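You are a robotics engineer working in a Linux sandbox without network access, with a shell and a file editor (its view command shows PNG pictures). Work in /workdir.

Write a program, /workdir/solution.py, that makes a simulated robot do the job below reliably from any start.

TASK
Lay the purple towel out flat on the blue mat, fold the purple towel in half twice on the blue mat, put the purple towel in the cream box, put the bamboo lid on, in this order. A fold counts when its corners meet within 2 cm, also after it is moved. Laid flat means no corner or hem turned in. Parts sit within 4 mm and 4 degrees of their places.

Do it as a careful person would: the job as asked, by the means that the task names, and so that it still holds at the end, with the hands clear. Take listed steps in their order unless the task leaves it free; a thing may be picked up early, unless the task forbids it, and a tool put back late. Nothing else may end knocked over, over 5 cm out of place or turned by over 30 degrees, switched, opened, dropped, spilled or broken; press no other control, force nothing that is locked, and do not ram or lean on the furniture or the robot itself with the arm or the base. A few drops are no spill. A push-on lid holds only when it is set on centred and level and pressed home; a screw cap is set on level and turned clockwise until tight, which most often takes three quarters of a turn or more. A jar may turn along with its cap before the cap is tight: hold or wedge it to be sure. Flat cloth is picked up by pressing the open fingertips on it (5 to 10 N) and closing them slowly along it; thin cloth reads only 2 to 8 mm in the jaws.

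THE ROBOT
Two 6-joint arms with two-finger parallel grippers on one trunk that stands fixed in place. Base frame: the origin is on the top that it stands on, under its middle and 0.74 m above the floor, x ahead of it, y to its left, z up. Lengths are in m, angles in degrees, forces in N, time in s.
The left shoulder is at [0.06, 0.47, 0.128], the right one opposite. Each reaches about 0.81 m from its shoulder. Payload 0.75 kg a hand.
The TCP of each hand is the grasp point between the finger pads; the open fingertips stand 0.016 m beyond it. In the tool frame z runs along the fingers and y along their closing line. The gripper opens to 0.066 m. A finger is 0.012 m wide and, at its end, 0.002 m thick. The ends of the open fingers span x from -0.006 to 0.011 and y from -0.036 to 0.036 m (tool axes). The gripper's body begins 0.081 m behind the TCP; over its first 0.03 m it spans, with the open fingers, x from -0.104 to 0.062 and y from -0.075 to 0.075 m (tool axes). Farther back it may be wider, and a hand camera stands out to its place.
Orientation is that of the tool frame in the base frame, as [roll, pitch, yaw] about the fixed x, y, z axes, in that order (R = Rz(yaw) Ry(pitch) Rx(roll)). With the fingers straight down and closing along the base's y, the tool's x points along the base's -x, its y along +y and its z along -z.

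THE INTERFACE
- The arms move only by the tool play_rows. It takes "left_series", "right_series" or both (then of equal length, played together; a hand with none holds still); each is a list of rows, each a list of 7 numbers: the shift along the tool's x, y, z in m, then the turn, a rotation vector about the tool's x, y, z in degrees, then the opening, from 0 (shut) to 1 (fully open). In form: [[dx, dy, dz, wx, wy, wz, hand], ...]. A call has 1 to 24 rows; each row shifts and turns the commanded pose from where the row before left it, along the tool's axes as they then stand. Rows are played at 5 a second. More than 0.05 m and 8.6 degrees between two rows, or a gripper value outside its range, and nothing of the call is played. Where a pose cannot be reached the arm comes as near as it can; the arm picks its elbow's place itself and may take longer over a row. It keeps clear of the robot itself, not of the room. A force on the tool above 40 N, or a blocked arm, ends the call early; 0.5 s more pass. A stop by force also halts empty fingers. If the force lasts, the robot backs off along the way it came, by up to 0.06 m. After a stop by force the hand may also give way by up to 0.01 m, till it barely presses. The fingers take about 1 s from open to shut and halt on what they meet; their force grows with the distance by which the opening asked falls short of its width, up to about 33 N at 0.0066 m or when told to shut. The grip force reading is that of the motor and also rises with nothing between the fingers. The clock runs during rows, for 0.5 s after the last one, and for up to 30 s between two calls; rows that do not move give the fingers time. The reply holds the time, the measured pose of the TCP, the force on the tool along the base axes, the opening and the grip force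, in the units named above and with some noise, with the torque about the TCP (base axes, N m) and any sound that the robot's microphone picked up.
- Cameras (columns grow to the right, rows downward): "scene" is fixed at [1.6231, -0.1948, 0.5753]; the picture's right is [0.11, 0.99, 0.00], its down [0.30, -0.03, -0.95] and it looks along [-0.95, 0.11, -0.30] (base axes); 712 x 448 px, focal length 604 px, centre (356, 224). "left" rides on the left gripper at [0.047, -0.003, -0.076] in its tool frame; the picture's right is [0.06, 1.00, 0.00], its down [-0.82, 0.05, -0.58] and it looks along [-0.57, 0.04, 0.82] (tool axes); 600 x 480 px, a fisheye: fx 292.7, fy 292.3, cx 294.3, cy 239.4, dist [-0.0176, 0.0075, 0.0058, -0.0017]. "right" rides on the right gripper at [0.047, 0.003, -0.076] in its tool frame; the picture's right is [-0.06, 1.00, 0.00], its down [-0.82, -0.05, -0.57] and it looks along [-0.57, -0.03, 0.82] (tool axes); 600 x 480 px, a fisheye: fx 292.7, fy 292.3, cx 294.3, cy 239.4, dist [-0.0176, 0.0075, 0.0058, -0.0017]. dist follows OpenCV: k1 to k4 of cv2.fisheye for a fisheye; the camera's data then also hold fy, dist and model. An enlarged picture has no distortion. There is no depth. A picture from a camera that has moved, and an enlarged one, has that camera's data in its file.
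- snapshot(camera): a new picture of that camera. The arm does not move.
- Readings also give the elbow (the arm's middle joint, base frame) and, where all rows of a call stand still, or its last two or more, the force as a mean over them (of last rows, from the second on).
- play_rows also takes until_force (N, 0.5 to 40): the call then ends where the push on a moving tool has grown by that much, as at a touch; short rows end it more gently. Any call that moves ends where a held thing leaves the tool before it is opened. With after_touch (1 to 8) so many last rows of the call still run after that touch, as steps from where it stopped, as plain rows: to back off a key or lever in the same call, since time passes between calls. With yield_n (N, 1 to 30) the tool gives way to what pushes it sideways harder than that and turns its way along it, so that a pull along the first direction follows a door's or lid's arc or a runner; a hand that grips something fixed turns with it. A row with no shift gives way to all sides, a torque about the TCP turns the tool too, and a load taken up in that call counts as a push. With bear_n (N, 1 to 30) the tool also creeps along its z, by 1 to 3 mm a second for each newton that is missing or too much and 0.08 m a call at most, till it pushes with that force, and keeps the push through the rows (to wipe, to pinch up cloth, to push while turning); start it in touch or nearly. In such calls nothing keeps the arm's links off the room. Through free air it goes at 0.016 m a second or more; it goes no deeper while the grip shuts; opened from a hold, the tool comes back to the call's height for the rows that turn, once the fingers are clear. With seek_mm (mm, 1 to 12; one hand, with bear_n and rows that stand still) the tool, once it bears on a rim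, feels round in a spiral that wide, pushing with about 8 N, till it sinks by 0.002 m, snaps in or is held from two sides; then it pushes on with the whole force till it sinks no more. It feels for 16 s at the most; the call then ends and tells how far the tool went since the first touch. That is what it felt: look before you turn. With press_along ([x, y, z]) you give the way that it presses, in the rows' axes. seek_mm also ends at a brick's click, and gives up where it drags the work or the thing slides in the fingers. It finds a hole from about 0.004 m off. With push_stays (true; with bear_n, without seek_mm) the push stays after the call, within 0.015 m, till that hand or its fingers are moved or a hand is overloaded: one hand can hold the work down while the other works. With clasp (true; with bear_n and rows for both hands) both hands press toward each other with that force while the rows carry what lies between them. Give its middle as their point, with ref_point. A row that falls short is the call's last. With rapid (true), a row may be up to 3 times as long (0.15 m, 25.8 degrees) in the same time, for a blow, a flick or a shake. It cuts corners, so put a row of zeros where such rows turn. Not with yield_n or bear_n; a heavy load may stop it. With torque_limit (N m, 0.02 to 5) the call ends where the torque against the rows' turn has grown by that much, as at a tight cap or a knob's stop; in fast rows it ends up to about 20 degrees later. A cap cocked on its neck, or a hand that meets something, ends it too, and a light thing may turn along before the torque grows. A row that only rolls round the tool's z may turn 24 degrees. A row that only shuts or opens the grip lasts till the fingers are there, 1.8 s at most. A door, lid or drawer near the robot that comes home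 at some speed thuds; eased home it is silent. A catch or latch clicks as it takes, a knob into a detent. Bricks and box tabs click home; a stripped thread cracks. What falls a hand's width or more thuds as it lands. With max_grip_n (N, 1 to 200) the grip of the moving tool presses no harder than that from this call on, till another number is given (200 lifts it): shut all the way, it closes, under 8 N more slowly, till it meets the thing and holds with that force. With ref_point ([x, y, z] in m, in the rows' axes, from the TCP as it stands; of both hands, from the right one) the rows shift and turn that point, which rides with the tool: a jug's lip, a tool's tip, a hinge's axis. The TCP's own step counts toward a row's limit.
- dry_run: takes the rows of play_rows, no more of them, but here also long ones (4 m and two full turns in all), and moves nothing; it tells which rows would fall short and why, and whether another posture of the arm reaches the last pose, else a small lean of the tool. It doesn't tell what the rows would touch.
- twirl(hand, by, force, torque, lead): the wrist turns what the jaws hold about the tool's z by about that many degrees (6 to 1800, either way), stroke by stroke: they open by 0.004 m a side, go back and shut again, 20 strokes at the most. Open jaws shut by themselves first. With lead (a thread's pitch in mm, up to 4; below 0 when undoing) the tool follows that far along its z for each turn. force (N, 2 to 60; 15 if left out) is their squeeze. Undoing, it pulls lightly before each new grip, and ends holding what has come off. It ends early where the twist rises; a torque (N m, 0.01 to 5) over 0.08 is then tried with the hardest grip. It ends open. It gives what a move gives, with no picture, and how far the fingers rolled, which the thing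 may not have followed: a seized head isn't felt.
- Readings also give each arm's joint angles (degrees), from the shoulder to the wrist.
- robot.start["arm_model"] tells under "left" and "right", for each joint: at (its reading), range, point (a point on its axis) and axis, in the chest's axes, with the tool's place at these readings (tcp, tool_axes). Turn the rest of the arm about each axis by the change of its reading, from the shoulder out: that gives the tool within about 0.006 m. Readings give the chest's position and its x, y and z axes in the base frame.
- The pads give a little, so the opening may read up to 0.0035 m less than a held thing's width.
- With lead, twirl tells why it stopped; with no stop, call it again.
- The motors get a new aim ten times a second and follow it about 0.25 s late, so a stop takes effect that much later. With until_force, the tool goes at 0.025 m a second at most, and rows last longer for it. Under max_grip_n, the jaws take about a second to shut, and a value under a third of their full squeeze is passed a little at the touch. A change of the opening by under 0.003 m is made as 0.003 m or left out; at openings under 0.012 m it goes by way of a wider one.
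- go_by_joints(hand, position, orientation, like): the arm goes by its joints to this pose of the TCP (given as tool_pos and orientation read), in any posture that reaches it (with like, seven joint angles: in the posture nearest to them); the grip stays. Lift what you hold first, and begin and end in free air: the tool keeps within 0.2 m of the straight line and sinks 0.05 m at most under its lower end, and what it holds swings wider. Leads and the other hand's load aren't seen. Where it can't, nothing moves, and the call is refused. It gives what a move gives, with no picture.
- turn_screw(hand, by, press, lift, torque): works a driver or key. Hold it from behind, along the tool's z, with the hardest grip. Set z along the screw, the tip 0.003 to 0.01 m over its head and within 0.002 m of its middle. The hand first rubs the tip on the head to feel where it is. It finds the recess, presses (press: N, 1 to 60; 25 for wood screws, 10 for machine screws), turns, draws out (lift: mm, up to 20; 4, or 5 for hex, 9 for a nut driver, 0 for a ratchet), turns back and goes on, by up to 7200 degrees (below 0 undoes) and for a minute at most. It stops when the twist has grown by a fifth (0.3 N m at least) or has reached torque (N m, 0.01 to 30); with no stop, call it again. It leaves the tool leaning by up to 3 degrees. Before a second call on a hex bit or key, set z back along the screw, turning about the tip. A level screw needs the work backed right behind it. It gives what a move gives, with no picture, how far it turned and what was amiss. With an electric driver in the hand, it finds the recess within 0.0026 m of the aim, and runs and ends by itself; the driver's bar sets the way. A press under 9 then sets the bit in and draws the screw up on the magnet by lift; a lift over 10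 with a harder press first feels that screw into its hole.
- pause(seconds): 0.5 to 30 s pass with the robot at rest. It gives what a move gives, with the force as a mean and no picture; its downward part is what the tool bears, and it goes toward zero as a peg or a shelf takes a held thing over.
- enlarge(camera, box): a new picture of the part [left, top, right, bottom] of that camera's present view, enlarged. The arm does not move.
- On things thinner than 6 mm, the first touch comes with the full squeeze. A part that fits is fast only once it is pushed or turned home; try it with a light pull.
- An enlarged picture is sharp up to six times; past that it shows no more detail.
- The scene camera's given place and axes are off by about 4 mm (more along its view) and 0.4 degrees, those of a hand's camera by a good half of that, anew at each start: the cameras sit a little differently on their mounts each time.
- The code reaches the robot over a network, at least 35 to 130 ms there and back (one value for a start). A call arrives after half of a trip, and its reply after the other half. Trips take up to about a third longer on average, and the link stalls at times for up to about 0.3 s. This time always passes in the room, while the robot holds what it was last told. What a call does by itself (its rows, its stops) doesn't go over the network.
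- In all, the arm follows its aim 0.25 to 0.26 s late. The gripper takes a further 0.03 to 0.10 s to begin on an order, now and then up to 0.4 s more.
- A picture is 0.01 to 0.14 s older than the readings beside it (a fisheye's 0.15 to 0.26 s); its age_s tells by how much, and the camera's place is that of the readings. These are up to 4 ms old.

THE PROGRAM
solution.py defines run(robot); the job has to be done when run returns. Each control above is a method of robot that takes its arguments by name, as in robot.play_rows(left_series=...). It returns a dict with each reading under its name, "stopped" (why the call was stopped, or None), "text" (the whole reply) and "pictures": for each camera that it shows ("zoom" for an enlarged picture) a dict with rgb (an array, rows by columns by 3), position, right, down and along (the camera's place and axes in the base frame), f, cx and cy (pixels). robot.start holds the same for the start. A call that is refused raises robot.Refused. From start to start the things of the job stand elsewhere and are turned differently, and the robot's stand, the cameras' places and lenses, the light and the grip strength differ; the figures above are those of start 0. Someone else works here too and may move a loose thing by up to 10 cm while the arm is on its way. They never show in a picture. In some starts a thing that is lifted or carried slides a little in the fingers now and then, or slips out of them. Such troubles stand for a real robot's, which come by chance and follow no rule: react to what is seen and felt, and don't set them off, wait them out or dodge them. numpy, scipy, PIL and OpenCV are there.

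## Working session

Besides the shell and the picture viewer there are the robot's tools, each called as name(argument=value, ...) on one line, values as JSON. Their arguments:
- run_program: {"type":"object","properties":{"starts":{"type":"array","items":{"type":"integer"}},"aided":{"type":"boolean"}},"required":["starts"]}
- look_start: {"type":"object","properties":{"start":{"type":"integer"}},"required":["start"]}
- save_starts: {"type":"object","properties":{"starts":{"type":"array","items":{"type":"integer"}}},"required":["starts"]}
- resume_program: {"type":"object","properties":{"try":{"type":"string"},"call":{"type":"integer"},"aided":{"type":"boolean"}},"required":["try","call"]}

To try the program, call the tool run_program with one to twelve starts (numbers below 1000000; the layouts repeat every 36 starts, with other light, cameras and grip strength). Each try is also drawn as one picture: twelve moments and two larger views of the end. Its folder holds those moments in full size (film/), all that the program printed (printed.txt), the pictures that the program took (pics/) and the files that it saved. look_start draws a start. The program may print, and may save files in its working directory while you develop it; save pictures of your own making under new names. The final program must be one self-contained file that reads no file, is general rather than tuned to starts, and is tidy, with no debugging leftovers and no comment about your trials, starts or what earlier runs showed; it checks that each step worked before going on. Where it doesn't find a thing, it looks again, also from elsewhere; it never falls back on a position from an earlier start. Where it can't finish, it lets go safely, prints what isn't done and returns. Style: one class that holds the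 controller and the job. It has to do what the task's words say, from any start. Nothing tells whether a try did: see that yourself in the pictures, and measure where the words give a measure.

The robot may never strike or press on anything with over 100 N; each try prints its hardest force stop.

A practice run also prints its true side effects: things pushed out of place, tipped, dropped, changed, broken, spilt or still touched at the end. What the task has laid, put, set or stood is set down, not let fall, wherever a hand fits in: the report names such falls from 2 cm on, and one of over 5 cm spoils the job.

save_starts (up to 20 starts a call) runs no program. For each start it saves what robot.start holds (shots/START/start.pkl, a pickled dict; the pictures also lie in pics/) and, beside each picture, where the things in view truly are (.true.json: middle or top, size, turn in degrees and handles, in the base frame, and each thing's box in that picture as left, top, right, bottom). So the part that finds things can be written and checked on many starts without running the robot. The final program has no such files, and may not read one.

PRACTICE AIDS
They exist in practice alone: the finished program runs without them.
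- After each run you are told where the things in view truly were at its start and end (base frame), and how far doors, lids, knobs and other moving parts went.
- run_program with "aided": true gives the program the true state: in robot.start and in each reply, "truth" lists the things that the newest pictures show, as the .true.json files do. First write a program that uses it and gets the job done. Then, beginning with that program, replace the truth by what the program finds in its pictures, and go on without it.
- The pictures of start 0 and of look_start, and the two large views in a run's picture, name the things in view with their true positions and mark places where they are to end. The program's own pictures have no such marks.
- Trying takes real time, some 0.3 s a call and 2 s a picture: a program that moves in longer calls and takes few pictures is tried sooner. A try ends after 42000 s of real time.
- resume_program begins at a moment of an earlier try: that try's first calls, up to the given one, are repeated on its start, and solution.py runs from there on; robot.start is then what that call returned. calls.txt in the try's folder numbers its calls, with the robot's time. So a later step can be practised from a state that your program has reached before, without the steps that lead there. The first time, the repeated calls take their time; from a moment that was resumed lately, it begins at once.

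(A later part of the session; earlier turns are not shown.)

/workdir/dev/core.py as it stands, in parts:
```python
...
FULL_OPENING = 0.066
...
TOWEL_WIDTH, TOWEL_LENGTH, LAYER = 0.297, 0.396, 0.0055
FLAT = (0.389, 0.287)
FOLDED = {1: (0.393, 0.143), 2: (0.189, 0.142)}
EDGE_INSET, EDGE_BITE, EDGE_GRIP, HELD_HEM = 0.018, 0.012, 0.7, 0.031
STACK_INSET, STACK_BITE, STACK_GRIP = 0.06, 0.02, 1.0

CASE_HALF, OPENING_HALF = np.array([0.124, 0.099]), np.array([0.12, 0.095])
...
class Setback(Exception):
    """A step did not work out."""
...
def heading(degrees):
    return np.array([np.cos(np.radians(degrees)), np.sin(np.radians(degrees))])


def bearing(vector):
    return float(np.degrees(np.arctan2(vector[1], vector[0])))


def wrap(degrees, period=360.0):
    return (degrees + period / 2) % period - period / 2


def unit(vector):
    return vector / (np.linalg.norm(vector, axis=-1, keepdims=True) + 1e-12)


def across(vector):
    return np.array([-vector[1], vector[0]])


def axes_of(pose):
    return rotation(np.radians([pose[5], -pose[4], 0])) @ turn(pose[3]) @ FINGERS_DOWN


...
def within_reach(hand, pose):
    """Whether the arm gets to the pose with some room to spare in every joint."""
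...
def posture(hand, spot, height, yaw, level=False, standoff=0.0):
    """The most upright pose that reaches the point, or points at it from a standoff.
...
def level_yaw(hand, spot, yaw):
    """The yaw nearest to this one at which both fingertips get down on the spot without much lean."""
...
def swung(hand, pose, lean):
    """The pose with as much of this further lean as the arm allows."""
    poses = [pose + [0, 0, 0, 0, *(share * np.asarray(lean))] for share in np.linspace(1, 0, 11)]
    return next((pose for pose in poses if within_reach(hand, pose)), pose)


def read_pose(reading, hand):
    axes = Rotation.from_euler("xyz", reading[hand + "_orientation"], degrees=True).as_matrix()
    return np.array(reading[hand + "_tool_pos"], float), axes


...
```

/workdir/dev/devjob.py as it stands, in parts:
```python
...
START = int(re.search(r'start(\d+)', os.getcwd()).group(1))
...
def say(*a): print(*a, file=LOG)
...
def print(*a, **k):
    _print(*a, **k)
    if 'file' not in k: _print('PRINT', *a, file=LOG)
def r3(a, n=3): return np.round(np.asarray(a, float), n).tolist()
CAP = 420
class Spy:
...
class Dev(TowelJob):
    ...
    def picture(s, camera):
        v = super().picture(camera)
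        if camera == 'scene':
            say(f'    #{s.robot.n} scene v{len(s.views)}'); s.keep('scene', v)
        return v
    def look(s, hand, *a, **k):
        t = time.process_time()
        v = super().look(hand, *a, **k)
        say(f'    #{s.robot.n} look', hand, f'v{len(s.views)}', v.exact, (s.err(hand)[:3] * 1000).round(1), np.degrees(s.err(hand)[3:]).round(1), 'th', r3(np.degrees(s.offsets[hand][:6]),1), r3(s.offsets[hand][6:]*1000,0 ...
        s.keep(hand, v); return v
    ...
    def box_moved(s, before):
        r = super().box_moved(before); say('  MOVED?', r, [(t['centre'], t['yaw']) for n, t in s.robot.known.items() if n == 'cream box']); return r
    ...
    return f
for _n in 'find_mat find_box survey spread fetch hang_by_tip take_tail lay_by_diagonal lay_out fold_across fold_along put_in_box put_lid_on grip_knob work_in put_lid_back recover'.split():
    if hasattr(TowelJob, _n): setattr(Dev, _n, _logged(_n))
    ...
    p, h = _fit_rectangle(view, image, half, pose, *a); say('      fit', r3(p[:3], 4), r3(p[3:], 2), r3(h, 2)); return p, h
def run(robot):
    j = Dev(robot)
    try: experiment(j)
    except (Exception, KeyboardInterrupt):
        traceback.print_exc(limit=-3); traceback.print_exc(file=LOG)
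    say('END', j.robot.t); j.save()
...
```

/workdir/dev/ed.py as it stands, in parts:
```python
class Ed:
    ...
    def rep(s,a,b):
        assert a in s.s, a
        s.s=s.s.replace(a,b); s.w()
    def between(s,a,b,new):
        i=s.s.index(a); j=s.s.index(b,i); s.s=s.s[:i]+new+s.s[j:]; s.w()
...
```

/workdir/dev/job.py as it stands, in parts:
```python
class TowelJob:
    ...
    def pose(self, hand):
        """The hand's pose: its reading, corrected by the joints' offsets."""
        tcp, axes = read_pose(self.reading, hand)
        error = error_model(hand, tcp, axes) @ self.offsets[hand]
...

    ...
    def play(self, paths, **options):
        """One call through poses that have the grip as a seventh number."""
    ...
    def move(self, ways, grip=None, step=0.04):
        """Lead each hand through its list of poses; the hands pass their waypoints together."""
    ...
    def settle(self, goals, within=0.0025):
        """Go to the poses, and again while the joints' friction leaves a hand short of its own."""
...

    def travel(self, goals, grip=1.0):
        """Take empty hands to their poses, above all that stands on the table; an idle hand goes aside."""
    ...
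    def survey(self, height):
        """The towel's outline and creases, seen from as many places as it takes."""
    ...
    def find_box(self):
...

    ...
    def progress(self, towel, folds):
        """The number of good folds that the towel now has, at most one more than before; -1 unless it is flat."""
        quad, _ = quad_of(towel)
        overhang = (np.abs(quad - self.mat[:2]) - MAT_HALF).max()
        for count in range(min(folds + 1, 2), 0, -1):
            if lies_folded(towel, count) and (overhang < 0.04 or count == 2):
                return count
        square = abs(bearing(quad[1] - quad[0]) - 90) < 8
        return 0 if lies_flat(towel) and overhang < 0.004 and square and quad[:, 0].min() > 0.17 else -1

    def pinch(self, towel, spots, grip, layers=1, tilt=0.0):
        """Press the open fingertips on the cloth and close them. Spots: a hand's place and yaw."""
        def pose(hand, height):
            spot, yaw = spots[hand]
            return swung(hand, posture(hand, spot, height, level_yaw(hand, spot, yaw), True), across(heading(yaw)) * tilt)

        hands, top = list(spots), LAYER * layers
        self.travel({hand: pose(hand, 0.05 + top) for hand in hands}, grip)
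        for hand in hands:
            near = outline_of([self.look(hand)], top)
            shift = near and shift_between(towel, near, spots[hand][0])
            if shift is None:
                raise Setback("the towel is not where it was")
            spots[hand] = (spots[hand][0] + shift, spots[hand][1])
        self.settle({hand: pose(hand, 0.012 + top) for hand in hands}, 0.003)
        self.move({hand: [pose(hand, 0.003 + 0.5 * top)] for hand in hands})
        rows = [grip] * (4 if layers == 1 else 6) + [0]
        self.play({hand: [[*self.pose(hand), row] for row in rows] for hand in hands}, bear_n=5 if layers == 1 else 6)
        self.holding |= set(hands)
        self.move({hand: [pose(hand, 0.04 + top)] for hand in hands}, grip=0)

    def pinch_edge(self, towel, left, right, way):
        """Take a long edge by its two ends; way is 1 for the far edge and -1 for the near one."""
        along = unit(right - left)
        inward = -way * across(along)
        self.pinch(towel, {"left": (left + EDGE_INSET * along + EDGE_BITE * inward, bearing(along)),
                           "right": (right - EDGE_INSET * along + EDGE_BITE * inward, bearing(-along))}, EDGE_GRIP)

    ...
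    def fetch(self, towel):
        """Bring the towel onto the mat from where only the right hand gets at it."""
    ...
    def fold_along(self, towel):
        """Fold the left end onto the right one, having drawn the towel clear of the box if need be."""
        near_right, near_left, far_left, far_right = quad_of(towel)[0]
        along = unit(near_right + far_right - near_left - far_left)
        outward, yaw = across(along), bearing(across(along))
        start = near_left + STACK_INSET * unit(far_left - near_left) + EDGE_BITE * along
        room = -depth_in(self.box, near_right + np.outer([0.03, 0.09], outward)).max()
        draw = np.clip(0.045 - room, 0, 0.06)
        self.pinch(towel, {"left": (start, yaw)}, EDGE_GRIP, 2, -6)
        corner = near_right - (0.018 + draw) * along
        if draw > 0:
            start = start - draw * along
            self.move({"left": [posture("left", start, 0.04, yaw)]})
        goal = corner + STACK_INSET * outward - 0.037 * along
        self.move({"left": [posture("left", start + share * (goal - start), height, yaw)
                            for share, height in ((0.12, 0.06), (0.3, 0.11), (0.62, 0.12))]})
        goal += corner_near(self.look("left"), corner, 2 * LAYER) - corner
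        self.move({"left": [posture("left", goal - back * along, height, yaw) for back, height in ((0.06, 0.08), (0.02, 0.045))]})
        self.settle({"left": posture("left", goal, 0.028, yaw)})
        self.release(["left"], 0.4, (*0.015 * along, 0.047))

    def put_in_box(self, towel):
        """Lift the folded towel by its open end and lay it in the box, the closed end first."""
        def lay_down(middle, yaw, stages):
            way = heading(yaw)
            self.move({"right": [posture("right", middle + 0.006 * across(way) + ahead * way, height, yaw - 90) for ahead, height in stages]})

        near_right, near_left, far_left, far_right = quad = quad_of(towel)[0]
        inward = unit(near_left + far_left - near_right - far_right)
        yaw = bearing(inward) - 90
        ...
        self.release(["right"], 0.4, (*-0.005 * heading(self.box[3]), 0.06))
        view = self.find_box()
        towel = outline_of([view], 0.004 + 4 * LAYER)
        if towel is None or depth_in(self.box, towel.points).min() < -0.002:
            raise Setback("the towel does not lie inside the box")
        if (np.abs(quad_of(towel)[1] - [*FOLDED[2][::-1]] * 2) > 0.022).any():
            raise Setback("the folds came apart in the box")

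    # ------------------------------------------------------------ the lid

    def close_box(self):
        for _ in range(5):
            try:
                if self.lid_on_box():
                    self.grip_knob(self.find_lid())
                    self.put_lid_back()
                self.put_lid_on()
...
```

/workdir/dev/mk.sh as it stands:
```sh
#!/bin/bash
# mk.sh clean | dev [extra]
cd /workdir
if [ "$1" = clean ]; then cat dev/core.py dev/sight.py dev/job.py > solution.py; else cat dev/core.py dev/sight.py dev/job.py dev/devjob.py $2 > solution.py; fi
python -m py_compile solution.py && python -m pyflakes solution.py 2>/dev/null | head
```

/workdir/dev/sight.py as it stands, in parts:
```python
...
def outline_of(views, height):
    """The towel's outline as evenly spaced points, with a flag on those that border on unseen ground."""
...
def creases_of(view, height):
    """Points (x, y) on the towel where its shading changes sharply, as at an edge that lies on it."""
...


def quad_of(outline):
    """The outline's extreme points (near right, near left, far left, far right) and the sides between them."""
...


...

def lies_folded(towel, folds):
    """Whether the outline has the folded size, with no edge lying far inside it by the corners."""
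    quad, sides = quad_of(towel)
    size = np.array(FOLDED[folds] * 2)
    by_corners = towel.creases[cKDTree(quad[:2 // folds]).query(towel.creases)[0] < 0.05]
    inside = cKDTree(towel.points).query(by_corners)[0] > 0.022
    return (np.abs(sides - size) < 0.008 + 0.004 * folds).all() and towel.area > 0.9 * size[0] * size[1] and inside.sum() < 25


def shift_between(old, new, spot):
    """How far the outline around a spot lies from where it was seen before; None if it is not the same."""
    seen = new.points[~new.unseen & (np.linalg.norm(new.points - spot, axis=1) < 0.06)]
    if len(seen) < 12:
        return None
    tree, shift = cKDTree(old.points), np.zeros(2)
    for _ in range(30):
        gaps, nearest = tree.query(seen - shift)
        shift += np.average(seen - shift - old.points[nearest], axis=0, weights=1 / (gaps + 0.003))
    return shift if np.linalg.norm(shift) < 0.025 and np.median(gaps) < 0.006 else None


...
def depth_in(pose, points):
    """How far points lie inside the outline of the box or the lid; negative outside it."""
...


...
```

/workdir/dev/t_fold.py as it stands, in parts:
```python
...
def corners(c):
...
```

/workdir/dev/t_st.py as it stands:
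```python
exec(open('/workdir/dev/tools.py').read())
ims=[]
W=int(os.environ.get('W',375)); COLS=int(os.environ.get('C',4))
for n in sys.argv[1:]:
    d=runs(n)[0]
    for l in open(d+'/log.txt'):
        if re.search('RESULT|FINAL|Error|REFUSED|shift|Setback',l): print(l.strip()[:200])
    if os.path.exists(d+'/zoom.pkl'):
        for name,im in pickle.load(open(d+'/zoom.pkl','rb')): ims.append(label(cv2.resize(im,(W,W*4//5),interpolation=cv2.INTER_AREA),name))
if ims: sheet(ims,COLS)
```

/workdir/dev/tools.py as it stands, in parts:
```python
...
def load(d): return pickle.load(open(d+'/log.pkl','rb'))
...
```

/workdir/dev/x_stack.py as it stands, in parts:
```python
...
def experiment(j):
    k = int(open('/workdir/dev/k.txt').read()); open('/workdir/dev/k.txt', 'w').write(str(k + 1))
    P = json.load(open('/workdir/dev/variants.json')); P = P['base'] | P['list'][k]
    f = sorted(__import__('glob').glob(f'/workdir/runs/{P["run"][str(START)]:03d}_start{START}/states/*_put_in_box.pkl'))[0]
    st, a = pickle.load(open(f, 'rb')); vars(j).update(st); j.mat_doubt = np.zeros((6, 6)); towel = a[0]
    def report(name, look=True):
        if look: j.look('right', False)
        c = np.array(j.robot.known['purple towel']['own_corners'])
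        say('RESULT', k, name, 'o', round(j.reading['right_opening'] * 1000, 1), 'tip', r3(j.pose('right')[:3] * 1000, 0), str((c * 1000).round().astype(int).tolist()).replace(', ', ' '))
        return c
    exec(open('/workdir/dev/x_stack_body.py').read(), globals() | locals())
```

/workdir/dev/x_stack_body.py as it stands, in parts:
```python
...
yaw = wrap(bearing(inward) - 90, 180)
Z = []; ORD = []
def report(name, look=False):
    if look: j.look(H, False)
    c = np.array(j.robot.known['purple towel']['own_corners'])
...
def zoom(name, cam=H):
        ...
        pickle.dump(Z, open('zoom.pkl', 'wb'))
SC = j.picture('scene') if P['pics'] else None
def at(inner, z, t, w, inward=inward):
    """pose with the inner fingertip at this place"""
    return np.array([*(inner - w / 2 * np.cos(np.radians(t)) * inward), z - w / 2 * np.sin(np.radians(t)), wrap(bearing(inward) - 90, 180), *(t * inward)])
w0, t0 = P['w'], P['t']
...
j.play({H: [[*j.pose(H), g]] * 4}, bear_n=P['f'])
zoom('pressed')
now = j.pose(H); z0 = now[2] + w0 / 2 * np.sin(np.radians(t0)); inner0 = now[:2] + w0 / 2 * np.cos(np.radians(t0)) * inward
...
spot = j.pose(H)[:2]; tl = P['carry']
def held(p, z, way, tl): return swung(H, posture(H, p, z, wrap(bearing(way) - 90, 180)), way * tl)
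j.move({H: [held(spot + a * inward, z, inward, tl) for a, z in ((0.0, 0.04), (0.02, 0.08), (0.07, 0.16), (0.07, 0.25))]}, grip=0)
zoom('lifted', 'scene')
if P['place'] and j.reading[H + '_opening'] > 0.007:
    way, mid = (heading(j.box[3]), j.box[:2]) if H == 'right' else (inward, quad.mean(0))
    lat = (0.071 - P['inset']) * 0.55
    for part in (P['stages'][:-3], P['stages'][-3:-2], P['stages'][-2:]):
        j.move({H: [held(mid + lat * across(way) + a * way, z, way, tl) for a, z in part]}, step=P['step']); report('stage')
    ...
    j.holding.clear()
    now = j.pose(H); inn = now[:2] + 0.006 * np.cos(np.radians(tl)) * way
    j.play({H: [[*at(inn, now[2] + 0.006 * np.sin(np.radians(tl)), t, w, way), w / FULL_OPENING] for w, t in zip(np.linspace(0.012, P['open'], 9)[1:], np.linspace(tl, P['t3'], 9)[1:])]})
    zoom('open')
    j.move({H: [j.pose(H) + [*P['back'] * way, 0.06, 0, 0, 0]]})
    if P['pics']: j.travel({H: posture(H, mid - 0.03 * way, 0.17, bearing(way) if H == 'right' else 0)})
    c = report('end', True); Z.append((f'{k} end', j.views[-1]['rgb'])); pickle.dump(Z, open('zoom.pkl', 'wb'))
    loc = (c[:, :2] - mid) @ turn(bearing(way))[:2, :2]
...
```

```bash
cd /workdir; W=400 C=4 python dev/t_st.py 31 32 33 | grep -vE "pressed|shift| low | open "
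```

```text
RESULT 0 pinched o 14.0 tip [263 111 8] bottom [204 -47 3] rel [[5 -8 6] [7 -9 12] [4 0 20]]
RESULT 0 lifted o 9.0 tip [266 34 243] bottom [198 36 63] rel [[2 -14 2] [-7 -36 22] [-17 -43 43]]
RESULT 0 stage o 8.8 tip [302 -15 164] bottom [254 -6 3] rel [[0 -9 0] [-19 -30 0] [-34 -40 21]]
RESULT 0 stage o 8.8 tip [305 50 82] bottom [254 -6 4] rel [[-1 -10 -1] [-28 -53 -1] [-33 -66 -1]]
RESULT 0 stage o 8.6 tip [303 112 23] bottom [250 6 3] rel [[3 -21 0] [-19 -50 6] [-35 -43 17]]
RESULT 0 end o 45.0 tip [297 138 71] bottom [250 6 3] rel [[3 -21 0] [-20 -52 6] [-35 -44 18]]
FINAL 0 spread 56 top 0.047 {}
RESULT 1 pinched o 12.1 tip [267 95 8] bottom [206 -50 3] rel [[4 -8 6] [6 -9 12] [4 -1 21]]
RESULT 1 lifted o 11.3 tip [268 17 229] bottom [200 11 56] rel [[7 -11 17] [6 -19 26] [-1 -30 44]]
RESULT 1 stage o 11.0 tip [306 -22 175] bottom [243 -21 3] rel [[5 -3 13] [2 -11 24] [-10 -27 43]]
RESULT 1 stage o 11.0 tip [305 53 73] bottom [242 -19 3] rel [[7 1 8] [-1 -24 0] [-10 -56 15]]
RESULT 1 stage o 11.0 tip [300 98 21] bottom [241 -13 3] rel [[7 1 5] [-8 -31 2] [-17 -31 25]]
RESULT 1 end o 55.3 tip [294 130 68] bottom [240 -12 3] rel [[8 1 6] [-9 -34 0] [-18 -34 23]]
FINAL 1 spread 44 top 0.044 {'w': 0.066, 't': 16, 'open': 0.055, 'stages': [[0.1, 0.25], [0.1, 0.19], [0.07, 0.15], [0.005, 0.085], [-0.03, 0.04], [-0.047, 0.02]]}
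RESULT 2 pinched o 14.2 tip [244 111 9] bottom [204 -47 3] rel [[5 -8 6] [7 -9 12] [3 0 21]]
RESULT 2 lifted o 13.5 tip [247 34 243] bottom [185 46 64] rel [[6 -15 -1] [4 -20 17] [-7 -29 36]]
RESULT 2 stage o 8.8 tip [314 -16 169] bottom [263 -30 3] rel [[5 -10 5] [-1 7 9] [-10 4 23]]
RESULT 2 stage o 8.8 tip [315 53 78] bottom [262 -31 3] rel [[5 -10 6] [-2 6 7] [-16 -17 7]]
RESULT 2 stage o 8.8 tip [313 113 23] bottom [261 -28 3] rel [[6 -9 6] [-2 8 4] [-19 -5 2]]
RESULT 2 end o 44.8 tip [308 139 70] bottom [261 -28 3] rel [[6 -9 6] [-2 7 4] [-20 -5 4]]
FINAL 2 spread 26 top 0.045 {'inset': 0.025}
```

```bash
cd /workdir; python - <<'EOF'
s=open('/workdir/dev/x_stack_body.py').read()
s=s.replace("wrap(bearing(inward) - 90, 180), *(t * inward)","YAW(inward), *(t * inward)").replace("posture(H, p, z, wrap(bearing(way) - 90, 180))","posture(H, p, z, YAW(way))")
s=s.replace("Z = []; ORD = []\n","Z = []; ORD = []\ndef YAW(way): return bearing(way) - 90 if H == 'right' else wrap(bearing(way) - 90, 180)\n")
s=s.replace("zoom('lifted', 'scene')","report('lifted')").replace("SC = j.picture('scene') if P['pics'] else None","").replace("zoom('pressed')","report('pressed')")
s=s.replace("for part in (P['stages'][:-3], P['stages'][-3:-2], P['stages'][-2:]):","for part in [P['stages']]:")
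s=s.replace("if P['pics']: j.travel({H: posture(H, mid - 0.03 * way, 0.17, bearing(way) if H == 'right' else 0)})","zoom('up')")
s=s.replace("c = report('end', True); Z.append((f'{k} end', j.views[-1]['rgb'])); pickle.dump(Z, open('zoom.pkl', 'wb'))","c = report('end')")
open('/workdir/dev/x_stack_body.py','w').write(s)
EOF
cat > dev/variants.json <<'EOF'
{"base": {"run": {"33": 15}, "hand": "right", "w": 0.066, "t": 17, "t2": 28, "inset": 0.06, "out": 0.01, "f": 6, "bear": true, "dw": 0.0045, "deep": 0.0, "slide": 0.0, "rise": 0.0, "pics": true, "place": true, "step": 0.04,
 "carry": 22, "open": 0.055, "t3": 14, "back": -0.0, "stages": [[0.095, 0.25], [0.095, 0.18], [0.07, 0.148], [0.018, 0.09], [-0.012, 0.04], [-0.025, 0.022]]},
 "list": [{}, {"w": 0.054, "t": 21, "inset": 0.04, "open": 0.048, "t3": 18, "stages": [[0.095, 0.25], [0.095, 0.195], [0.07, 0.16], [0.012, 0.095], [-0.022, 0.04], [-0.038, 0.022]]}]}
EOF
echo 0 > dev/k.txt
```

```text
(no output)
```

resume_program(try="015_start33", call=209, aided=true)

```text
start 33: the program ran to its end; ended at 330 s after 17 calls; force stops 0; side effects: tw towel is still touched; picture: runs/034_start33/film.png
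truly, at the start (base frame, m): purple towel middle [0.358, 0.42, 0.024], its own corners [[0.348, 0.339, 0.003], [0.463, 0.429, 0.009], [0.256, 0.478, 0.003], [0.38, 0.326, 0.042]], 23% lying open; blue mat top [0.335, 0.105, 0.0], turned 90.0 degrees; cream box top [0.287, -0.227, 0.005], turned 76.0 degrees; cream box middle [0.287, -0.227, 0.028], turned 76.0 degrees; bamboo lid middle [0.305, -0.472, 0.017], turned 90.0 degrees
truly, at the end (base frame, m): purple towel middle [0.306, -0.223, 0.023], its own corners [[0.252, -0.149, 0.034], [0.249, -0.155, 0.04], [0.266, -0.16, 0.073], [0.25, -0.156, 0.02]], 20% lying open; blue mat top [0.335, 0.105, 0.0], turned 90.0 degrees; cream box top [0.287, -0.227, 0.005], turned 76.0 degrees; cream box middle [0.287, -0.227, 0.028], turned 76.0 degrees; bamboo lid middle [0.305, -0.472, 0.017], turned 90.0 degrees; exhaust screen middle [0.31, -0.31, -0.323], turned 90.0 degrees; fan motor middle [0.295, -0.225, -0.332], turned 90.0 degrees; fan impeller middle [0.2, -0.234, -0.348], turned 90.0 degrees; exhaust screen middle [0.31, -0.39, -0.323], turned 90.0 degrees; fan parts board middle [0.195, -0.31, -0.353], turned 90.0 degrees; hub cap middle [0.24, -0.37, -0.351], turned 90.0 degrees; dust extractor housing middle [0.192, -0.005, -0.318], turned 90.0 degrees
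Traceback (most recent call last):
  File "solution.py", line 1234, in f
    try: r = getattr(s._r, name)(**k)
             ~~~~~~~~~~~~~~~~~~~^^^^^
Refused: row 1 steps farther than a row can; nothing moved
```

resume_program(try="015_start33", call=209, aided=true)

```text
start 33: the program ran to its end; ended at 329 s after 17 calls; force stops 0; side effects: tw towel is still touched; picture: runs/035_start33/film.png
truly, at the start (base frame, m): purple towel middle [0.358, 0.42, 0.024], its own corners [[0.348, 0.339, 0.003], [0.463, 0.429, 0.009], [0.256, 0.478, 0.003], [0.38, 0.326, 0.042]], 23% lying open; blue mat top [0.335, 0.105, 0.0], turned 90.0 degrees; cream box top [0.287, -0.227, 0.005], turned 76.0 degrees; cream box middle [0.287, -0.227, 0.028], turned 76.0 degrees; bamboo lid middle [0.305, -0.472, 0.017], turned 90.0 degrees
truly, at the end (base frame, m): purple towel middle [0.315, -0.23, 0.023], its own corners [[0.247, -0.165, 0.051], [0.258, -0.173, 0.068], [0.271, -0.171, 0.068], [0.238, -0.166, 0.027]], 22% lying open; blue mat top [0.335, 0.105, 0.0], turned 90.0 degrees; cream box top [0.287, -0.221, 0.005], turned 75.0 degrees; cream box middle [0.287, -0.221, 0.028], turned 75.0 degrees; bamboo lid middle [0.305, -0.472, 0.017], turned 90.0 degrees; exhaust screen middle [0.31, -0.31, -0.323], turned 90.0 degrees; fan motor middle [0.295, -0.225, -0.332], turned 90.0 degrees; fan impeller middle [0.2, -0.234, -0.348], turned 90.0 degrees; exhaust screen middle [0.31, -0.39, -0.323], turned 90.0 degrees; fan parts board middle [0.195, -0.31, -0.353], turned 90.0 degrees; dust extractor housing middle [0.192, -0.005, -0.318], turned 90.0 degrees; hub cap middle [0.24, -0.37, -0.351], turned 90.0 degrees
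Traceback (most recent call last):
  File "solution.py", line 1234, in f
    try: r = getattr(s._r, name)(**k)
             ~~~~~~~~~~~~~~~~~~~^^^^^
Refused: row 1 steps farther than a row can; nothing moved
```

```bash
cd /workdir; W=400 C=4 python dev/t_st.py 34 35 | grep -vE "pressed|shift| stage | up "
```

```text
RESULT 0 pinched o 16.4 tip [286 3 11] bottom [230 -30 9] rel [[3 -11 -5] [6 -12 1] [7 -6 37]]
RESULT 0 lifted o 15.1 tip [282 81 225] bottom [229 54 200] rel [[1 -8 -3] [2 -11 4] [-15 -11 41]]
RESULT 0 low o 14.9 tip [276 -212 28] bottom [252 -156 19] rel [[1 7 16] [-3 1 21] [14 -4 54]]
REFUSED play_rows row 1 steps farther than a row can; nothing moved
RESULT 1 pinched o 11.0 tip [265 -10 12] bottom [226 -42 9] rel [[-2 0 16] [-2 8 35] [-8 20 39]]
RESULT 1 lifted o 9.5 tip [262 65 224] bottom [231 34 210] rel [[-13 2 13] [-12 0 37] [-18 10 43]]
RESULT 1 low o 9.5 tip [269 -200 31] bottom [239 -166 27] rel [[8 1 25] [19 -7 41] [33 -5 41]]
REFUSED play_rows row 1 steps farther than a row can; nothing moved
```

View /workdir/view/a.png

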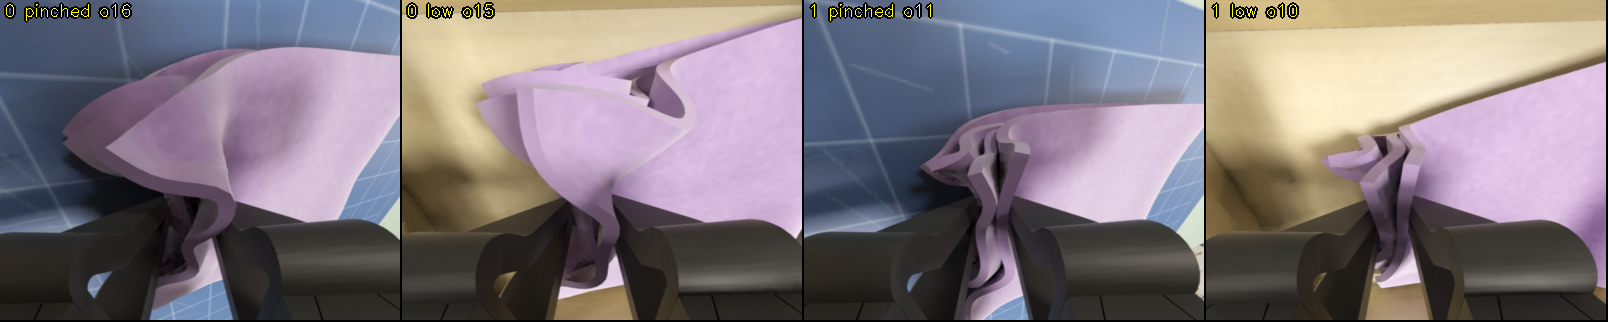

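```bash
cd /workdir; grep -E "^    #" runs/034_start33/log.txt | tail -3 | cut -c1-200; python - <<'EOF'
exec(open('/workdir/dev/tools.py').read())
for yaw in (-104,-90,-70,-114):
  for p in ((0.27,-0.212),(0.33,-0.3),(0.25,-0.3)):
    way=heading(yaw+90)
    print(yaw,p,[t for t in range(-40,50,5) if within_reach('right',np.array([*p,0.022,yaw,*(t*way)]))])
s=open('/workdir/dev/x_stack_body.py').read()
a=s.index("    now = j.pose(H); inn ="); b=s.index("    zoom('open')")
s=s[:a]+"""    now = j.pose(H); say('RESULT pose', r3(now)); out = axes_of(now)[:, 1]; out = out * -np.sign(out[:2] @ way)
    j.play({H: [[*(now + [*(w - 0.012) / 2 * out * P['follow'], 0, 0, 0]), w / FULL_OPENING] for w in np.linspace(0.012, P['open'], 7)[1:]]})
"""+s[b:]
open('/workdir/dev/x_stack_body.py','w').write(s)
EOF
cat > dev/variants.json <<'EOF'
{"base": {"run": {"33": 15}, "hand": "right", "w": 0.066, "t": 17, "t2": 28, "inset": 0.06, "out": 0.01, "f": 6, "bear": true, "dw": 0.0045, "deep": 0.0, "slide": 0.0, "rise": 0.0, "pics": true, "place": true, "step": 0.04, "follow": 1.0,
 "carry": 22, "open": 0.05, "back": -0.012, "stages": [[0.095, 0.25], [0.095, 0.18], [0.07, 0.148], [0.018, 0.09], [-0.012, 0.04], [-0.025, 0.022]]},
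 "list": [{}, {"w": 0.054, "t": 21, "inset": 0.05, "open": 0.044, "stages": [[0.095, 0.25], [0.095, 0.195], [0.07, 0.16], [0.012, 0.095], [-0.022, 0.04], [-0.038, 0.022]]}]}
EOF
echo 0 > dev/k.txt
```

```text
    #12 t321.4 w30 n9 |r [0.2641, 0.0759, 0.2307] [138.1, 14.2, -179.4] F[0.8, 3.8, -3.3] o0.0151 g17.7 
    #13 t326.8 w64 n24 |r [0.3508, -0.2212, 0.1684] [152.3, 0.4, 79.3] F[6.2, 6.7, 0.8] o0.0148 g16.8 
    #14 t328.5 w20 n5 |r [0.266, -0.2057, 0.0424] [167.5, -0.7, 80.6] F[0.6, 0.8, 6.5] o0.0149 g17.0 
-104 (0.27, -0.212) [-40, -35, -30, -25, -20, -15, -10, -5, 0, 5, 30, 35, 40, 45]
-104 (0.33, -0.3) [-40, -35, -30, -25, -20, -15, -10, -5, 0, 5, 10, 15, 35, 40, 45]
-104 (0.25, -0.3) [-40, -35, -30, -25, -20, -15, -10, -5, 0, 5, 10, 30, 35, 40, 45]
-90 (0.27, -0.212) [-40, -35, -30, -25, -20, -15, -10, -5, 0, 5, 10, 15, 35, 40, 45]
-90 (0.33, -0.3) [-40, -35, -30, -25, -20, -15, -10, -5, 0, 5, 10, 15, 20, 25, 40, 45]
-90 (0.25, -0.3) [-40, -35, -30, -25, -20, -15, -10, -5, 0, 5, 10, 15, 35, 40, 45]
-70 (0.27, -0.212) [-40, -35, -30, -25, -20, -15, -10, -5, 0, 5, 10, 15, 20, 25, 40, 45]
-70 (0.33, -0.3) [-40, -35, -30, -25, -20, -15, -10, -5, 0, 5, 10, 15, 20, 25, 30, 40, 45]
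-70 (0.25, -0.3) [-40, -35, -30, -25, -20, -15, -10, -5, 0, 5, 10, 15, 20, 25]
-114 (0.27, -0.212) [-40, -35, -30, -25, -20, -15, -10, -5, 0, 20, 25, 30, 35, 40, 45]
-114 (0.33, -0.3) [-40, -35, -30, -25, -20, -15, -10, -5, 0, 5, 10, 30, 35, 40, 45]
-114 (0.25, -0.3) [-40, -35, -30, -25, -20, -15, -10, -5, 0, 5, 25, 30, 35, 40, 45]
```

```bash
cd /workdir; python - <<'EOF'
exec(open('/workdir/dev/tools.py').read())
for yaw in (66,90,114):
  for p in ((0.33,-0.212),(0.45,-0.18),(0.33,-0.32),(0.45,-0.32)):
    way=heading(yaw+90)
    print(yaw,p,[max([t for t in range(-10,50,2) if within_reach('right',np.array([*p,z,yaw,*(t*way)]))]) for z in (0.022,0.1,0.2,0.25)], end=' ')
  print()
s=open('/workdir/dev/x_stack_body.py').read()
s=s.replace("(heading(j.box[3]), j.box[:2])","(-heading(j.box[3]), j.box[:2])").replace("return bearing(way) - 90 if","return wrap(bearing(way) - 90) if")
open('/workdir/dev/x_stack_body.py','w').write(s)
EOF
```

```text
66 (0.33, -0.212) [48, 48, 48, 44] 66 (0.45, -0.18) [48, 42, 14, -4] 66 (0.33, -0.32) [48, 48, 48, 36] 66 (0.45, -0.32) [48, 48, 30, 18] 
90 (0.33, -0.212) [48, 48, 36, 24] 90 (0.45, -0.18) [32, 24, 8, -2] 90 (0.33, -0.32) [48, 48, 38, 26] 90 (0.45, -0.32) [46, 36, 22, 12] 
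114 (0.33, -0.212) [48, 44, 28, 18] 114 (0.45, -0.18) [26, 20, 6, -2] 114 (0.33, -0.32) [48, 48, 32, 22] 114 (0.45, -0.32) [44, 34, 20, 12] 
```

resume_program(try="015_start33", call=209, aided=true)

```text
start 33: the program ran to its end; ended at 334 s after 22 calls; force stops 0; side effects: none; picture: runs/036_start33/film.png
truly, at the start (base frame, m): purple towel middle [0.358, 0.42, 0.024], its own corners [[0.348, 0.339, 0.003], [0.463, 0.429, 0.009], [0.256, 0.478, 0.003], [0.38, 0.326, 0.042]], 23% lying open; blue mat top [0.335, 0.105, 0.0], turned 90.0 degrees; cream box top [0.287, -0.227, 0.005], turned 76.0 degrees; cream box middle [0.287, -0.227, 0.028], turned 76.0 degrees; bamboo lid middle [0.305, -0.472, 0.017], turned 90.0 degrees
truly, at the end (base frame, m): purple towel middle [0.258, -0.219, 0.019], its own corners [[0.338, -0.308, 0.013], [0.342, -0.307, 0.018], [0.331, -0.309, 0.025], [0.329, -0.308, 0.008]], 25% lying open; blue mat top [0.335, 0.105, 0.0], turned 90.0 degrees; cream box top [0.286, -0.224, 0.005], turned 75.0 degrees; cream box middle [0.286, -0.224, 0.028], turned 75.0 degrees; bamboo lid middle [0.305, -0.472, 0.017], turned 90.0 degrees; exhaust screen middle [0.31, -0.31, -0.323], turned 90.0 degrees; exhaust screen middle [0.31, -0.39, -0.323], turned 90.0 degrees; fan motor middle [0.295, -0.225, -0.332], turned 90.0 degrees
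```

resume_program(try="015_start33", call=209, aided=true)

```text
start 33: the program ran to its end; ended at 333 s after 22 calls; force stops 0; side effects: none; picture: runs/037_start33/film.png
truly, at the start (base frame, m): purple towel middle [0.358, 0.42, 0.024], its own corners [[0.348, 0.339, 0.003], [0.463, 0.429, 0.009], [0.256, 0.478, 0.003], [0.38, 0.326, 0.042]], 23% lying open; blue mat top [0.335, 0.105, 0.0], turned 90.0 degrees; cream box top [0.287, -0.227, 0.005], turned 76.0 degrees; cream box middle [0.287, -0.227, 0.028], turned 76.0 degrees; bamboo lid middle [0.305, -0.472, 0.017], turned 90.0 degrees
truly, at the end (base frame, m): purple towel middle [0.276, -0.214, 0.022], its own corners [[0.356, -0.299, 0.027], [0.354, -0.302, 0.032], [0.343, -0.306, 0.04], [0.364, -0.282, 0.013]], 25% lying open; blue mat top [0.335, 0.105, 0.0], turned 90.0 degrees; cream box top [0.287, -0.22, 0.005], turned 75.0 degrees; cream box middle [0.287, -0.22, 0.028], turned 75.0 degrees; bamboo lid middle [0.305, -0.472, 0.017], turned 90.0 degrees; exhaust screen middle [0.31, -0.31, -0.323], turned 90.0 degrees; exhaust screen middle [0.31, -0.39, -0.323], turned 90.0 degrees; fan motor middle [0.295, -0.225, -0.332], turned 90.0 degrees
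```

```bash
cd /workdir; W=400 C=4 python dev/t_st.py 36 37 | grep -vE "pressed|shift| stage | up "
```

```text
RESULT 0 pinched o 13.0 tip [285 2 12] bottom [224 -40 3] rel [[7 -3 2] [6 -3 15] [-7 12 45]]
RESULT 0 lifted o 11.9 tip [282 80 229] bottom [221 47 201] rel [[3 -2 7] [0 -5 18] [-14 9 55]]
RESULT 0 low o 12.1 tip [314 -236 21] bottom [326 -299 8] rel [[7 7 3] [0 4 17] [-53 27 68]]
RESULT pose [0.314, -0.235, 0.02, 76.075, -21.544, 5.413]
RESULT 0 open o 48.4 tip [331 -237 19] bottom [331 -306 8] rel [[9 0 4] [13 3 9] [1 -1 18]]
RESULT 0 end o 50.0 tip [344 -244 65] bottom [329 -308 8] rel [[9 0 5] [13 1 10] [2 -1 17]]
FINAL 0 spread 13 top 0.049 {}
RESULT 1 pinched o 12.2 tip [274 -11 12] bottom [226 -46 8] rel [[2 -5 7] [5 -3 15] [-6 7 35]]
RESULT 1 lifted o 11.2 tip [271 65 227] bottom [245 26 202] rel [[-19 5 11] [-17 3 19] [-34 15 50]]
RESULT 1 low o 9.2 tip [324 -240 24] bottom [344 -258 29] rel [[-9 -30 -2] [-12 -30 5] [-28 -37 29]]
RESULT pose [0.324, -0.24, 0.024, 76.117, -21.649, 5.695]
RESULT 1 open o 43.0 tip [340 -244 19] bottom [359 -283 15] rel [[-12 -14 7] [-12 -16 16] [-24 -19 31]]
RESULT 1 end o 43.9 tip [353 -250 67] bottom [364 -282 13] rel [[-8 -17 14] [-10 -20 19] [-21 -24 27]]
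FINAL 1 spread 32 top 0.05 {'w': 0.054, 't': 21, 'inset': 0.05, 'open': 0.044, 'stages': [[0.095, 0.25], [0.095, 0.195], [0.07, 0.16], [0.012, 0.095], [-0.022, 0.04], [-0.038, 0.022]]}
```

View /workdir/view/a.png

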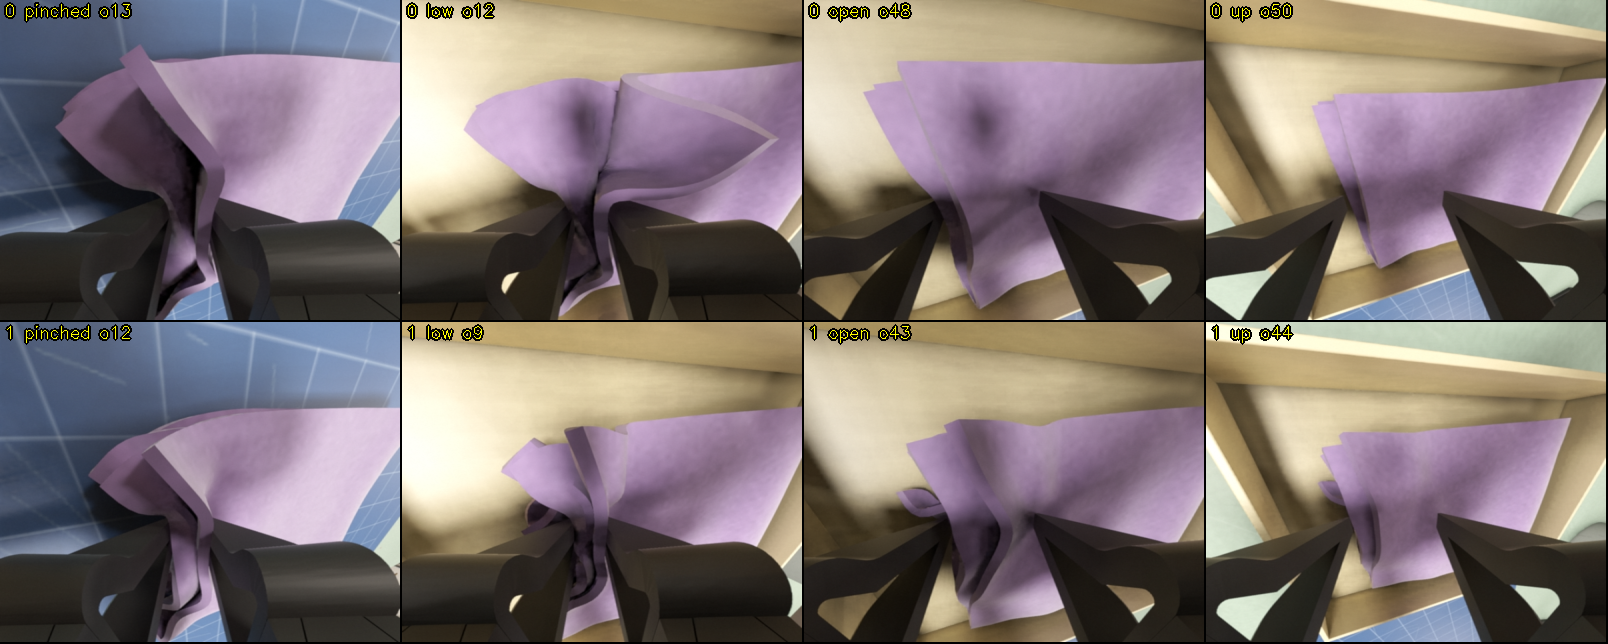

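```bash
cd /workdir; cat dev/ed.py; cp dev/job.py dev/job_v4.py; cd dev; python - <<'EOF'
from ed import Ed
e=Ed('core.py')
e.rep("FOLDED = {1: (0.393, 0.143), 2: (0.189, 0.142)}\n","")
e.rep("FLAT = (0.389, 0.287)\n","FLAT = (0.389, 0.287)\nFOLDED_ONCE, FOLDED_TWICE = (0.393, 0.143), (0.189, 0.142)\n")
e.rep("STACK_INSET, STACK_BITE, STACK_GRIP = 0.06, 0.02, 1.0\n","STACK_INSET, STACK_HELD, STACK_ROOM = 0.06, 0.012, 0.065\nSCOOP_STEP, SCOOP_TILT, CARRY_TILT = 0.0193, 28, 21\n")
e.rep('''def read_pose(reading, hand):''','''def scooping(pin, inward, opening):
    """The pose and grip with the inner fingertip at the pin and the outer one lower by a stack's height, if it can."""
    tilt = min(np.arcsin(min(SCOOP_STEP / opening, 1)), np.radians(SCOOP_TILT))
    middle = pin - opening / 2 * np.array([*np.cos(tilt) * inward, np.sin(tilt)])
    return np.array([*middle, bearing(inward) - 90, *np.degrees(tilt) * inward, opening / FULL_OPENING])


def read_pose(reading, hand):''')
e=Ed('sight.py')
e.between('def lies_folded(towel, folds):','def shift_between','''def lies_folded(towel, size, loose, slack):
    """Whether the outline has this size, with no edge lying far inside it by the quad's loose corners."""
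    quad, sides = quad_of(towel)
    by_corners = towel.creases[cKDTree(quad[loose]).query(towel.creases)[0] < 0.05]
    inside = cKDTree(towel.points).query(by_corners)[0] > 0.022
    return (np.abs(sides - size * 2) < slack).all() and towel.area > 0.9 * size[0] * size[1] and inside.sum() < 25


''')
e=Ed('job.py')
e.rep('''        for count in range(min(folds + 1, 2), 0, -1):
            if lies_folded(towel, count) and (overhang < 0.04 or count == 2):
                return count
''','''        if folds >= 1 and lies_folded(towel, FOLDED_TWICE, [0], 0.016):
            return 2
        if folds >= 0 and lies_folded(towel, FOLDED_ONCE, [0, 1], 0.012) and overhang < 0.06:
            return 1
''')
e.between('    def pinch(self','    def pinch_edge','''    def found_again(self, hand, towel, spot, height):
        """A spot by the towel's outline, as the hand's camera now shows it from close by."""
        near = outline_of([self.look(hand)], height)
        shift = near and shift_between(towel, near, spot)
        if shift is None:
            raise Setback("the towel is not where it was")
        return spot + shift

    def pinch(self, towel, spots, grip, layers=1, tilt=0.0):
        """Press the open fingertips on the cloth and close them. Spots: a hand's place and yaw."""
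        def pose(hand, height):
            spot, yaw = spots[hand]
            return swung(hand, posture(hand, spot, height, level_yaw(hand, spot, yaw), True), across(heading(yaw)) * tilt)

        hands, top = list(spots), LAYER * layers
        self.travel({hand: pose(hand, 0.05 + top) for hand in hands}, grip)
        spots = {hand: (self.found_again(hand, towel, spot, top), yaw) for hand, (spot, yaw) in spots.items()}
        self.settle({hand: pose(hand, 0.012 + top) for hand in hands}, 0.003)
        self.move({hand: [pose(hand, 0.003 + 0.5 * top)] for hand in hands})
        rows = [grip] * (2 + 2 * layers) + [0]
        self.play({hand: [[*self.pose(hand), row] for row in rows] for hand in hands}, bear_n=4 + layers)
        self.holding |= set(hands)
        self.move({hand: [pose(hand, 0.04 + top)] for hand in hands}, grip=0)

''')
e.rep("draw = np.clip(0.045 - room, 0, 0.06)","draw = np.clip(STACK_ROOM - room, 0, 0.08)")
e.between('    def put_in_box(self','    # ------------------------------------------------------------ the lid','''    def scoop(self, towel, edge, inward):
        """Pin the stack with the right hand's inner finger, and slide the outer one under its edge."""
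        def pose(height):
            return scooping(np.array([*edge + 0.055 * inward, height]), inward, FULL_OPENING)[:6]

        self.travel({"right": pose(0.08)})
        edge = edge + (self.found_again("right", towel, edge, 0.018) - edge) @ inward * inward
        self.settle({"right": pose(0.036)}, 0.003)
        self.move({"right": [pose(4 * LAYER)]})
        self.play({"right": [[*self.pose("right"), 1.0]] * 4}, bear_n=6)
        pin = self.pose("right")[:3] - scooping(np.zeros(3), inward, FULL_OPENING)[:3]
        rows = [scooping(pin, inward, opening) for opening in np.linspace(FULL_OPENING, STACK_HELD, 13)[1:]]
        self.play({"right": [*rows, [*rows[-1][:6], 0]]}, bear_n=6)
        self.holding.add("right")

    def carry_stack(self, origin, inward, stages):
        """Lead the stack's held end through stages: how far inward of the origin, and how high."""
        poses = [posture("right", origin + ahead * inward, height, bearing(inward) - 90) for ahead, height in stages]
        self.move({"right": [swung("right", pose, CARRY_TILT * inward) for pose in poses]}, grip=0)

    def release_stack(self, inward):
        """Undo the scoop: the inner finger stays on the stack while the outer one lets its end down."""
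        here = self.pose("right")
        outward = np.append(-axes_of(here)[:, 1], [0, 0, 0])
        self.holding.clear()
        self.play({"right": [[*here + (opening - STACK_HELD) / 2 * outward, opening / FULL_OPENING]
                             for opening in np.linspace(STACK_HELD, 0.05, 7)[1:]]})
        self.move({"right": [self.pose("right") + [*-0.012 * inward, 0.06, 0, 0, 0]]})

    def put_in_box(self, towel):
        """Lift the folded towel by its open end and lay it in the box, the closed end first."""
        near_right, near_left, far_left, far_right = quad_of(towel)[0]
        inward = unit(near_left + far_left - near_right - far_right)
        edge = near_right + STACK_INSET * unit(far_right - near_right)
        home = edge + 0.08 * inward
        self.find_box()
        before = self.picture("scene")
        way = -heading(self.box[3])
        middle = self.box[:2] + 0.006 * across(way)
        self.scoop(towel, edge, inward)
        self.carry_stack(home, inward, [(-0.028, 0.055)])
        if self.reading["right_opening"] < STACK_LEAST:
            self.carry_stack(home, inward, LAYING[-1:])
            self.release_stack(inward)
            raise Setback("the fingers did not catch all layers")
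        self.carry_stack(home, inward, [(-0.01, 0.08), (0.04, 0.16), (0.04, 0.25)])
        for stages in (LAYING[:2], LAYING[2:4]):
            self.carry_stack(middle, way, stages)
            moved = self.box_moved(before)
            if moved or self.reading["right_opening"] < STACK_LEAST:
                self.carry_stack(middle, way, LAYING[:1])
                self.carry_stack(home, inward, LAYING)
                self.release_stack(inward)
                raise Setback("the box was moved" if moved else "a layer slipped out of the fingers")
        self.carry_stack(middle, way, LAYING[4:])
        self.release_stack(way)
        view, top = self.find_box(), 0.004 + 4 * LAYER
        towel = outline_of([view], top)
        if towel is None or depth_in(self.box, towel.points).min() < -0.002:
            raise Setback("the towel does not lie inside the box")
        towel.creases = creases_of(view, top)
        if not lies_folded(towel, FOLDED_TWICE[::-1], [3], 0.02):
            raise Setback("the folds came apart in the box")

''')
e=Ed('core.py')
e.rep("STACK_INSET, STACK_HELD, STACK_ROOM = 0.06, 0.012, 0.065\n","STACK_INSET, STACK_ROOM, STACK_HELD, STACK_LEAST = 0.06, 0.065, 0.012, 0.0096\n")
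e.rep("SCOOP_STEP, SCOOP_TILT, CARRY_TILT = 0.0193, 28, 21\n","SCOOP_STEP, SCOOP_TILT, CARRY_TILT = 0.0193, 28, 21\nLAYING = [(0.08, 0.25), (0.08, 0.18), (0.062, 0.148), (0.012, 0.09), (-0.018, 0.04), (-0.031, 0.022)]\n")
e=Ed('devjob.py')
e.rep("def run(robot):","""_lies_folded = lies_folded
def lies_folded(towel, size, loose, slack):
    r = _lies_folded(towel, size, loose, slack); quad, sides = quad_of(towel)
    by = towel.creases[cKDTree(quad[loose]).query(towel.creases)[0] < 0.05]
    if loose == [3] or r: say('  FOLDED?', r, r3(sides - size * 2), round(towel.area / size[0] / size[1], 3), int((cKDTree(towel.points).query(by)[0] > 0.022).sum()))
    return r
def run(robot):""")
e.rep("fold_along put_in_box put_lid_on grip_knob","fold_along put_in_box scoop release_stack put_lid_on grip_knob")
EOF
cd ..; cat > dev/x_box.py <<'EOF'

def experiment(j):
    f = sorted(__import__('glob').glob(f'/workdir/runs/015_start{START}/states/*_put_in_box.pkl'))[0]
    st, a = pickle.load(open(f, 'rb')); vars(j).update(st); j.mat_doubt = np.zeros((6, 6))
    try: j.put_in_box(a[0])
    except Setback as e: say('SETBACK', e)
    j.fetch(j.survey(LAYER))
    j.survey(LAYER)
EOF
sed -i 's/^CAP = 420/CAP = 460/' dev/devjob.py; dev/mk.sh dev dev/x_box.py
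```

```text
class Ed:
    def __init__(s,p): s.p='/workdir/dev/'+p; s.s=open(s.p).read()
    def rep(s,a,b):
        assert a in s.s, a
        s.s=s.s.replace(a,b); s.w()
    def between(s,a,b,new):
        i=s.s.index(a); j=s.s.index(b,i); s.s=s.s[:i]+new+s.s[j:]; s.w()
    def w(s): open(s.p,'w').write(s.s)
```

resume_program(try="015_start33", call=209, aided=true)

```text
start 33: the program ran to its end; ended at 382 s after 50 calls; force stops 0; side effects: none; picture: runs/038_start33/film.png
truly, at the start (base frame, m): purple towel middle [0.358, 0.42, 0.024], its own corners [[0.348, 0.339, 0.003], [0.463, 0.429, 0.009], [0.256, 0.478, 0.003], [0.38, 0.326, 0.042]], 23% lying open; blue mat top [0.335, 0.105, 0.0], turned 90.0 degrees; cream box top [0.287, -0.227, 0.005], turned 76.0 degrees; cream box middle [0.287, -0.227, 0.028], turned 76.0 degrees; bamboo lid middle [0.305, -0.472, 0.017], turned 90.0 degrees
truly, at the end (base frame, m): purple towel middle [0.348, 0.003, 0.021], its own corners [[0.34, -0.033, 0.003], [0.47, 0.045, 0.003], [0.466, -0.016, 0.003], [0.335, -0.051, 0.003]], 22% lying open; blue mat top [0.335, 0.105, 0.0], turned 90.0 degrees; cream box top [0.292, -0.226, 0.005], turned 76.0 degrees; cream box middle [0.292, -0.226, 0.028], turned 76.0 degrees; bamboo lid middle [0.305, -0.472, 0.017], turned 90.0 degrees
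```

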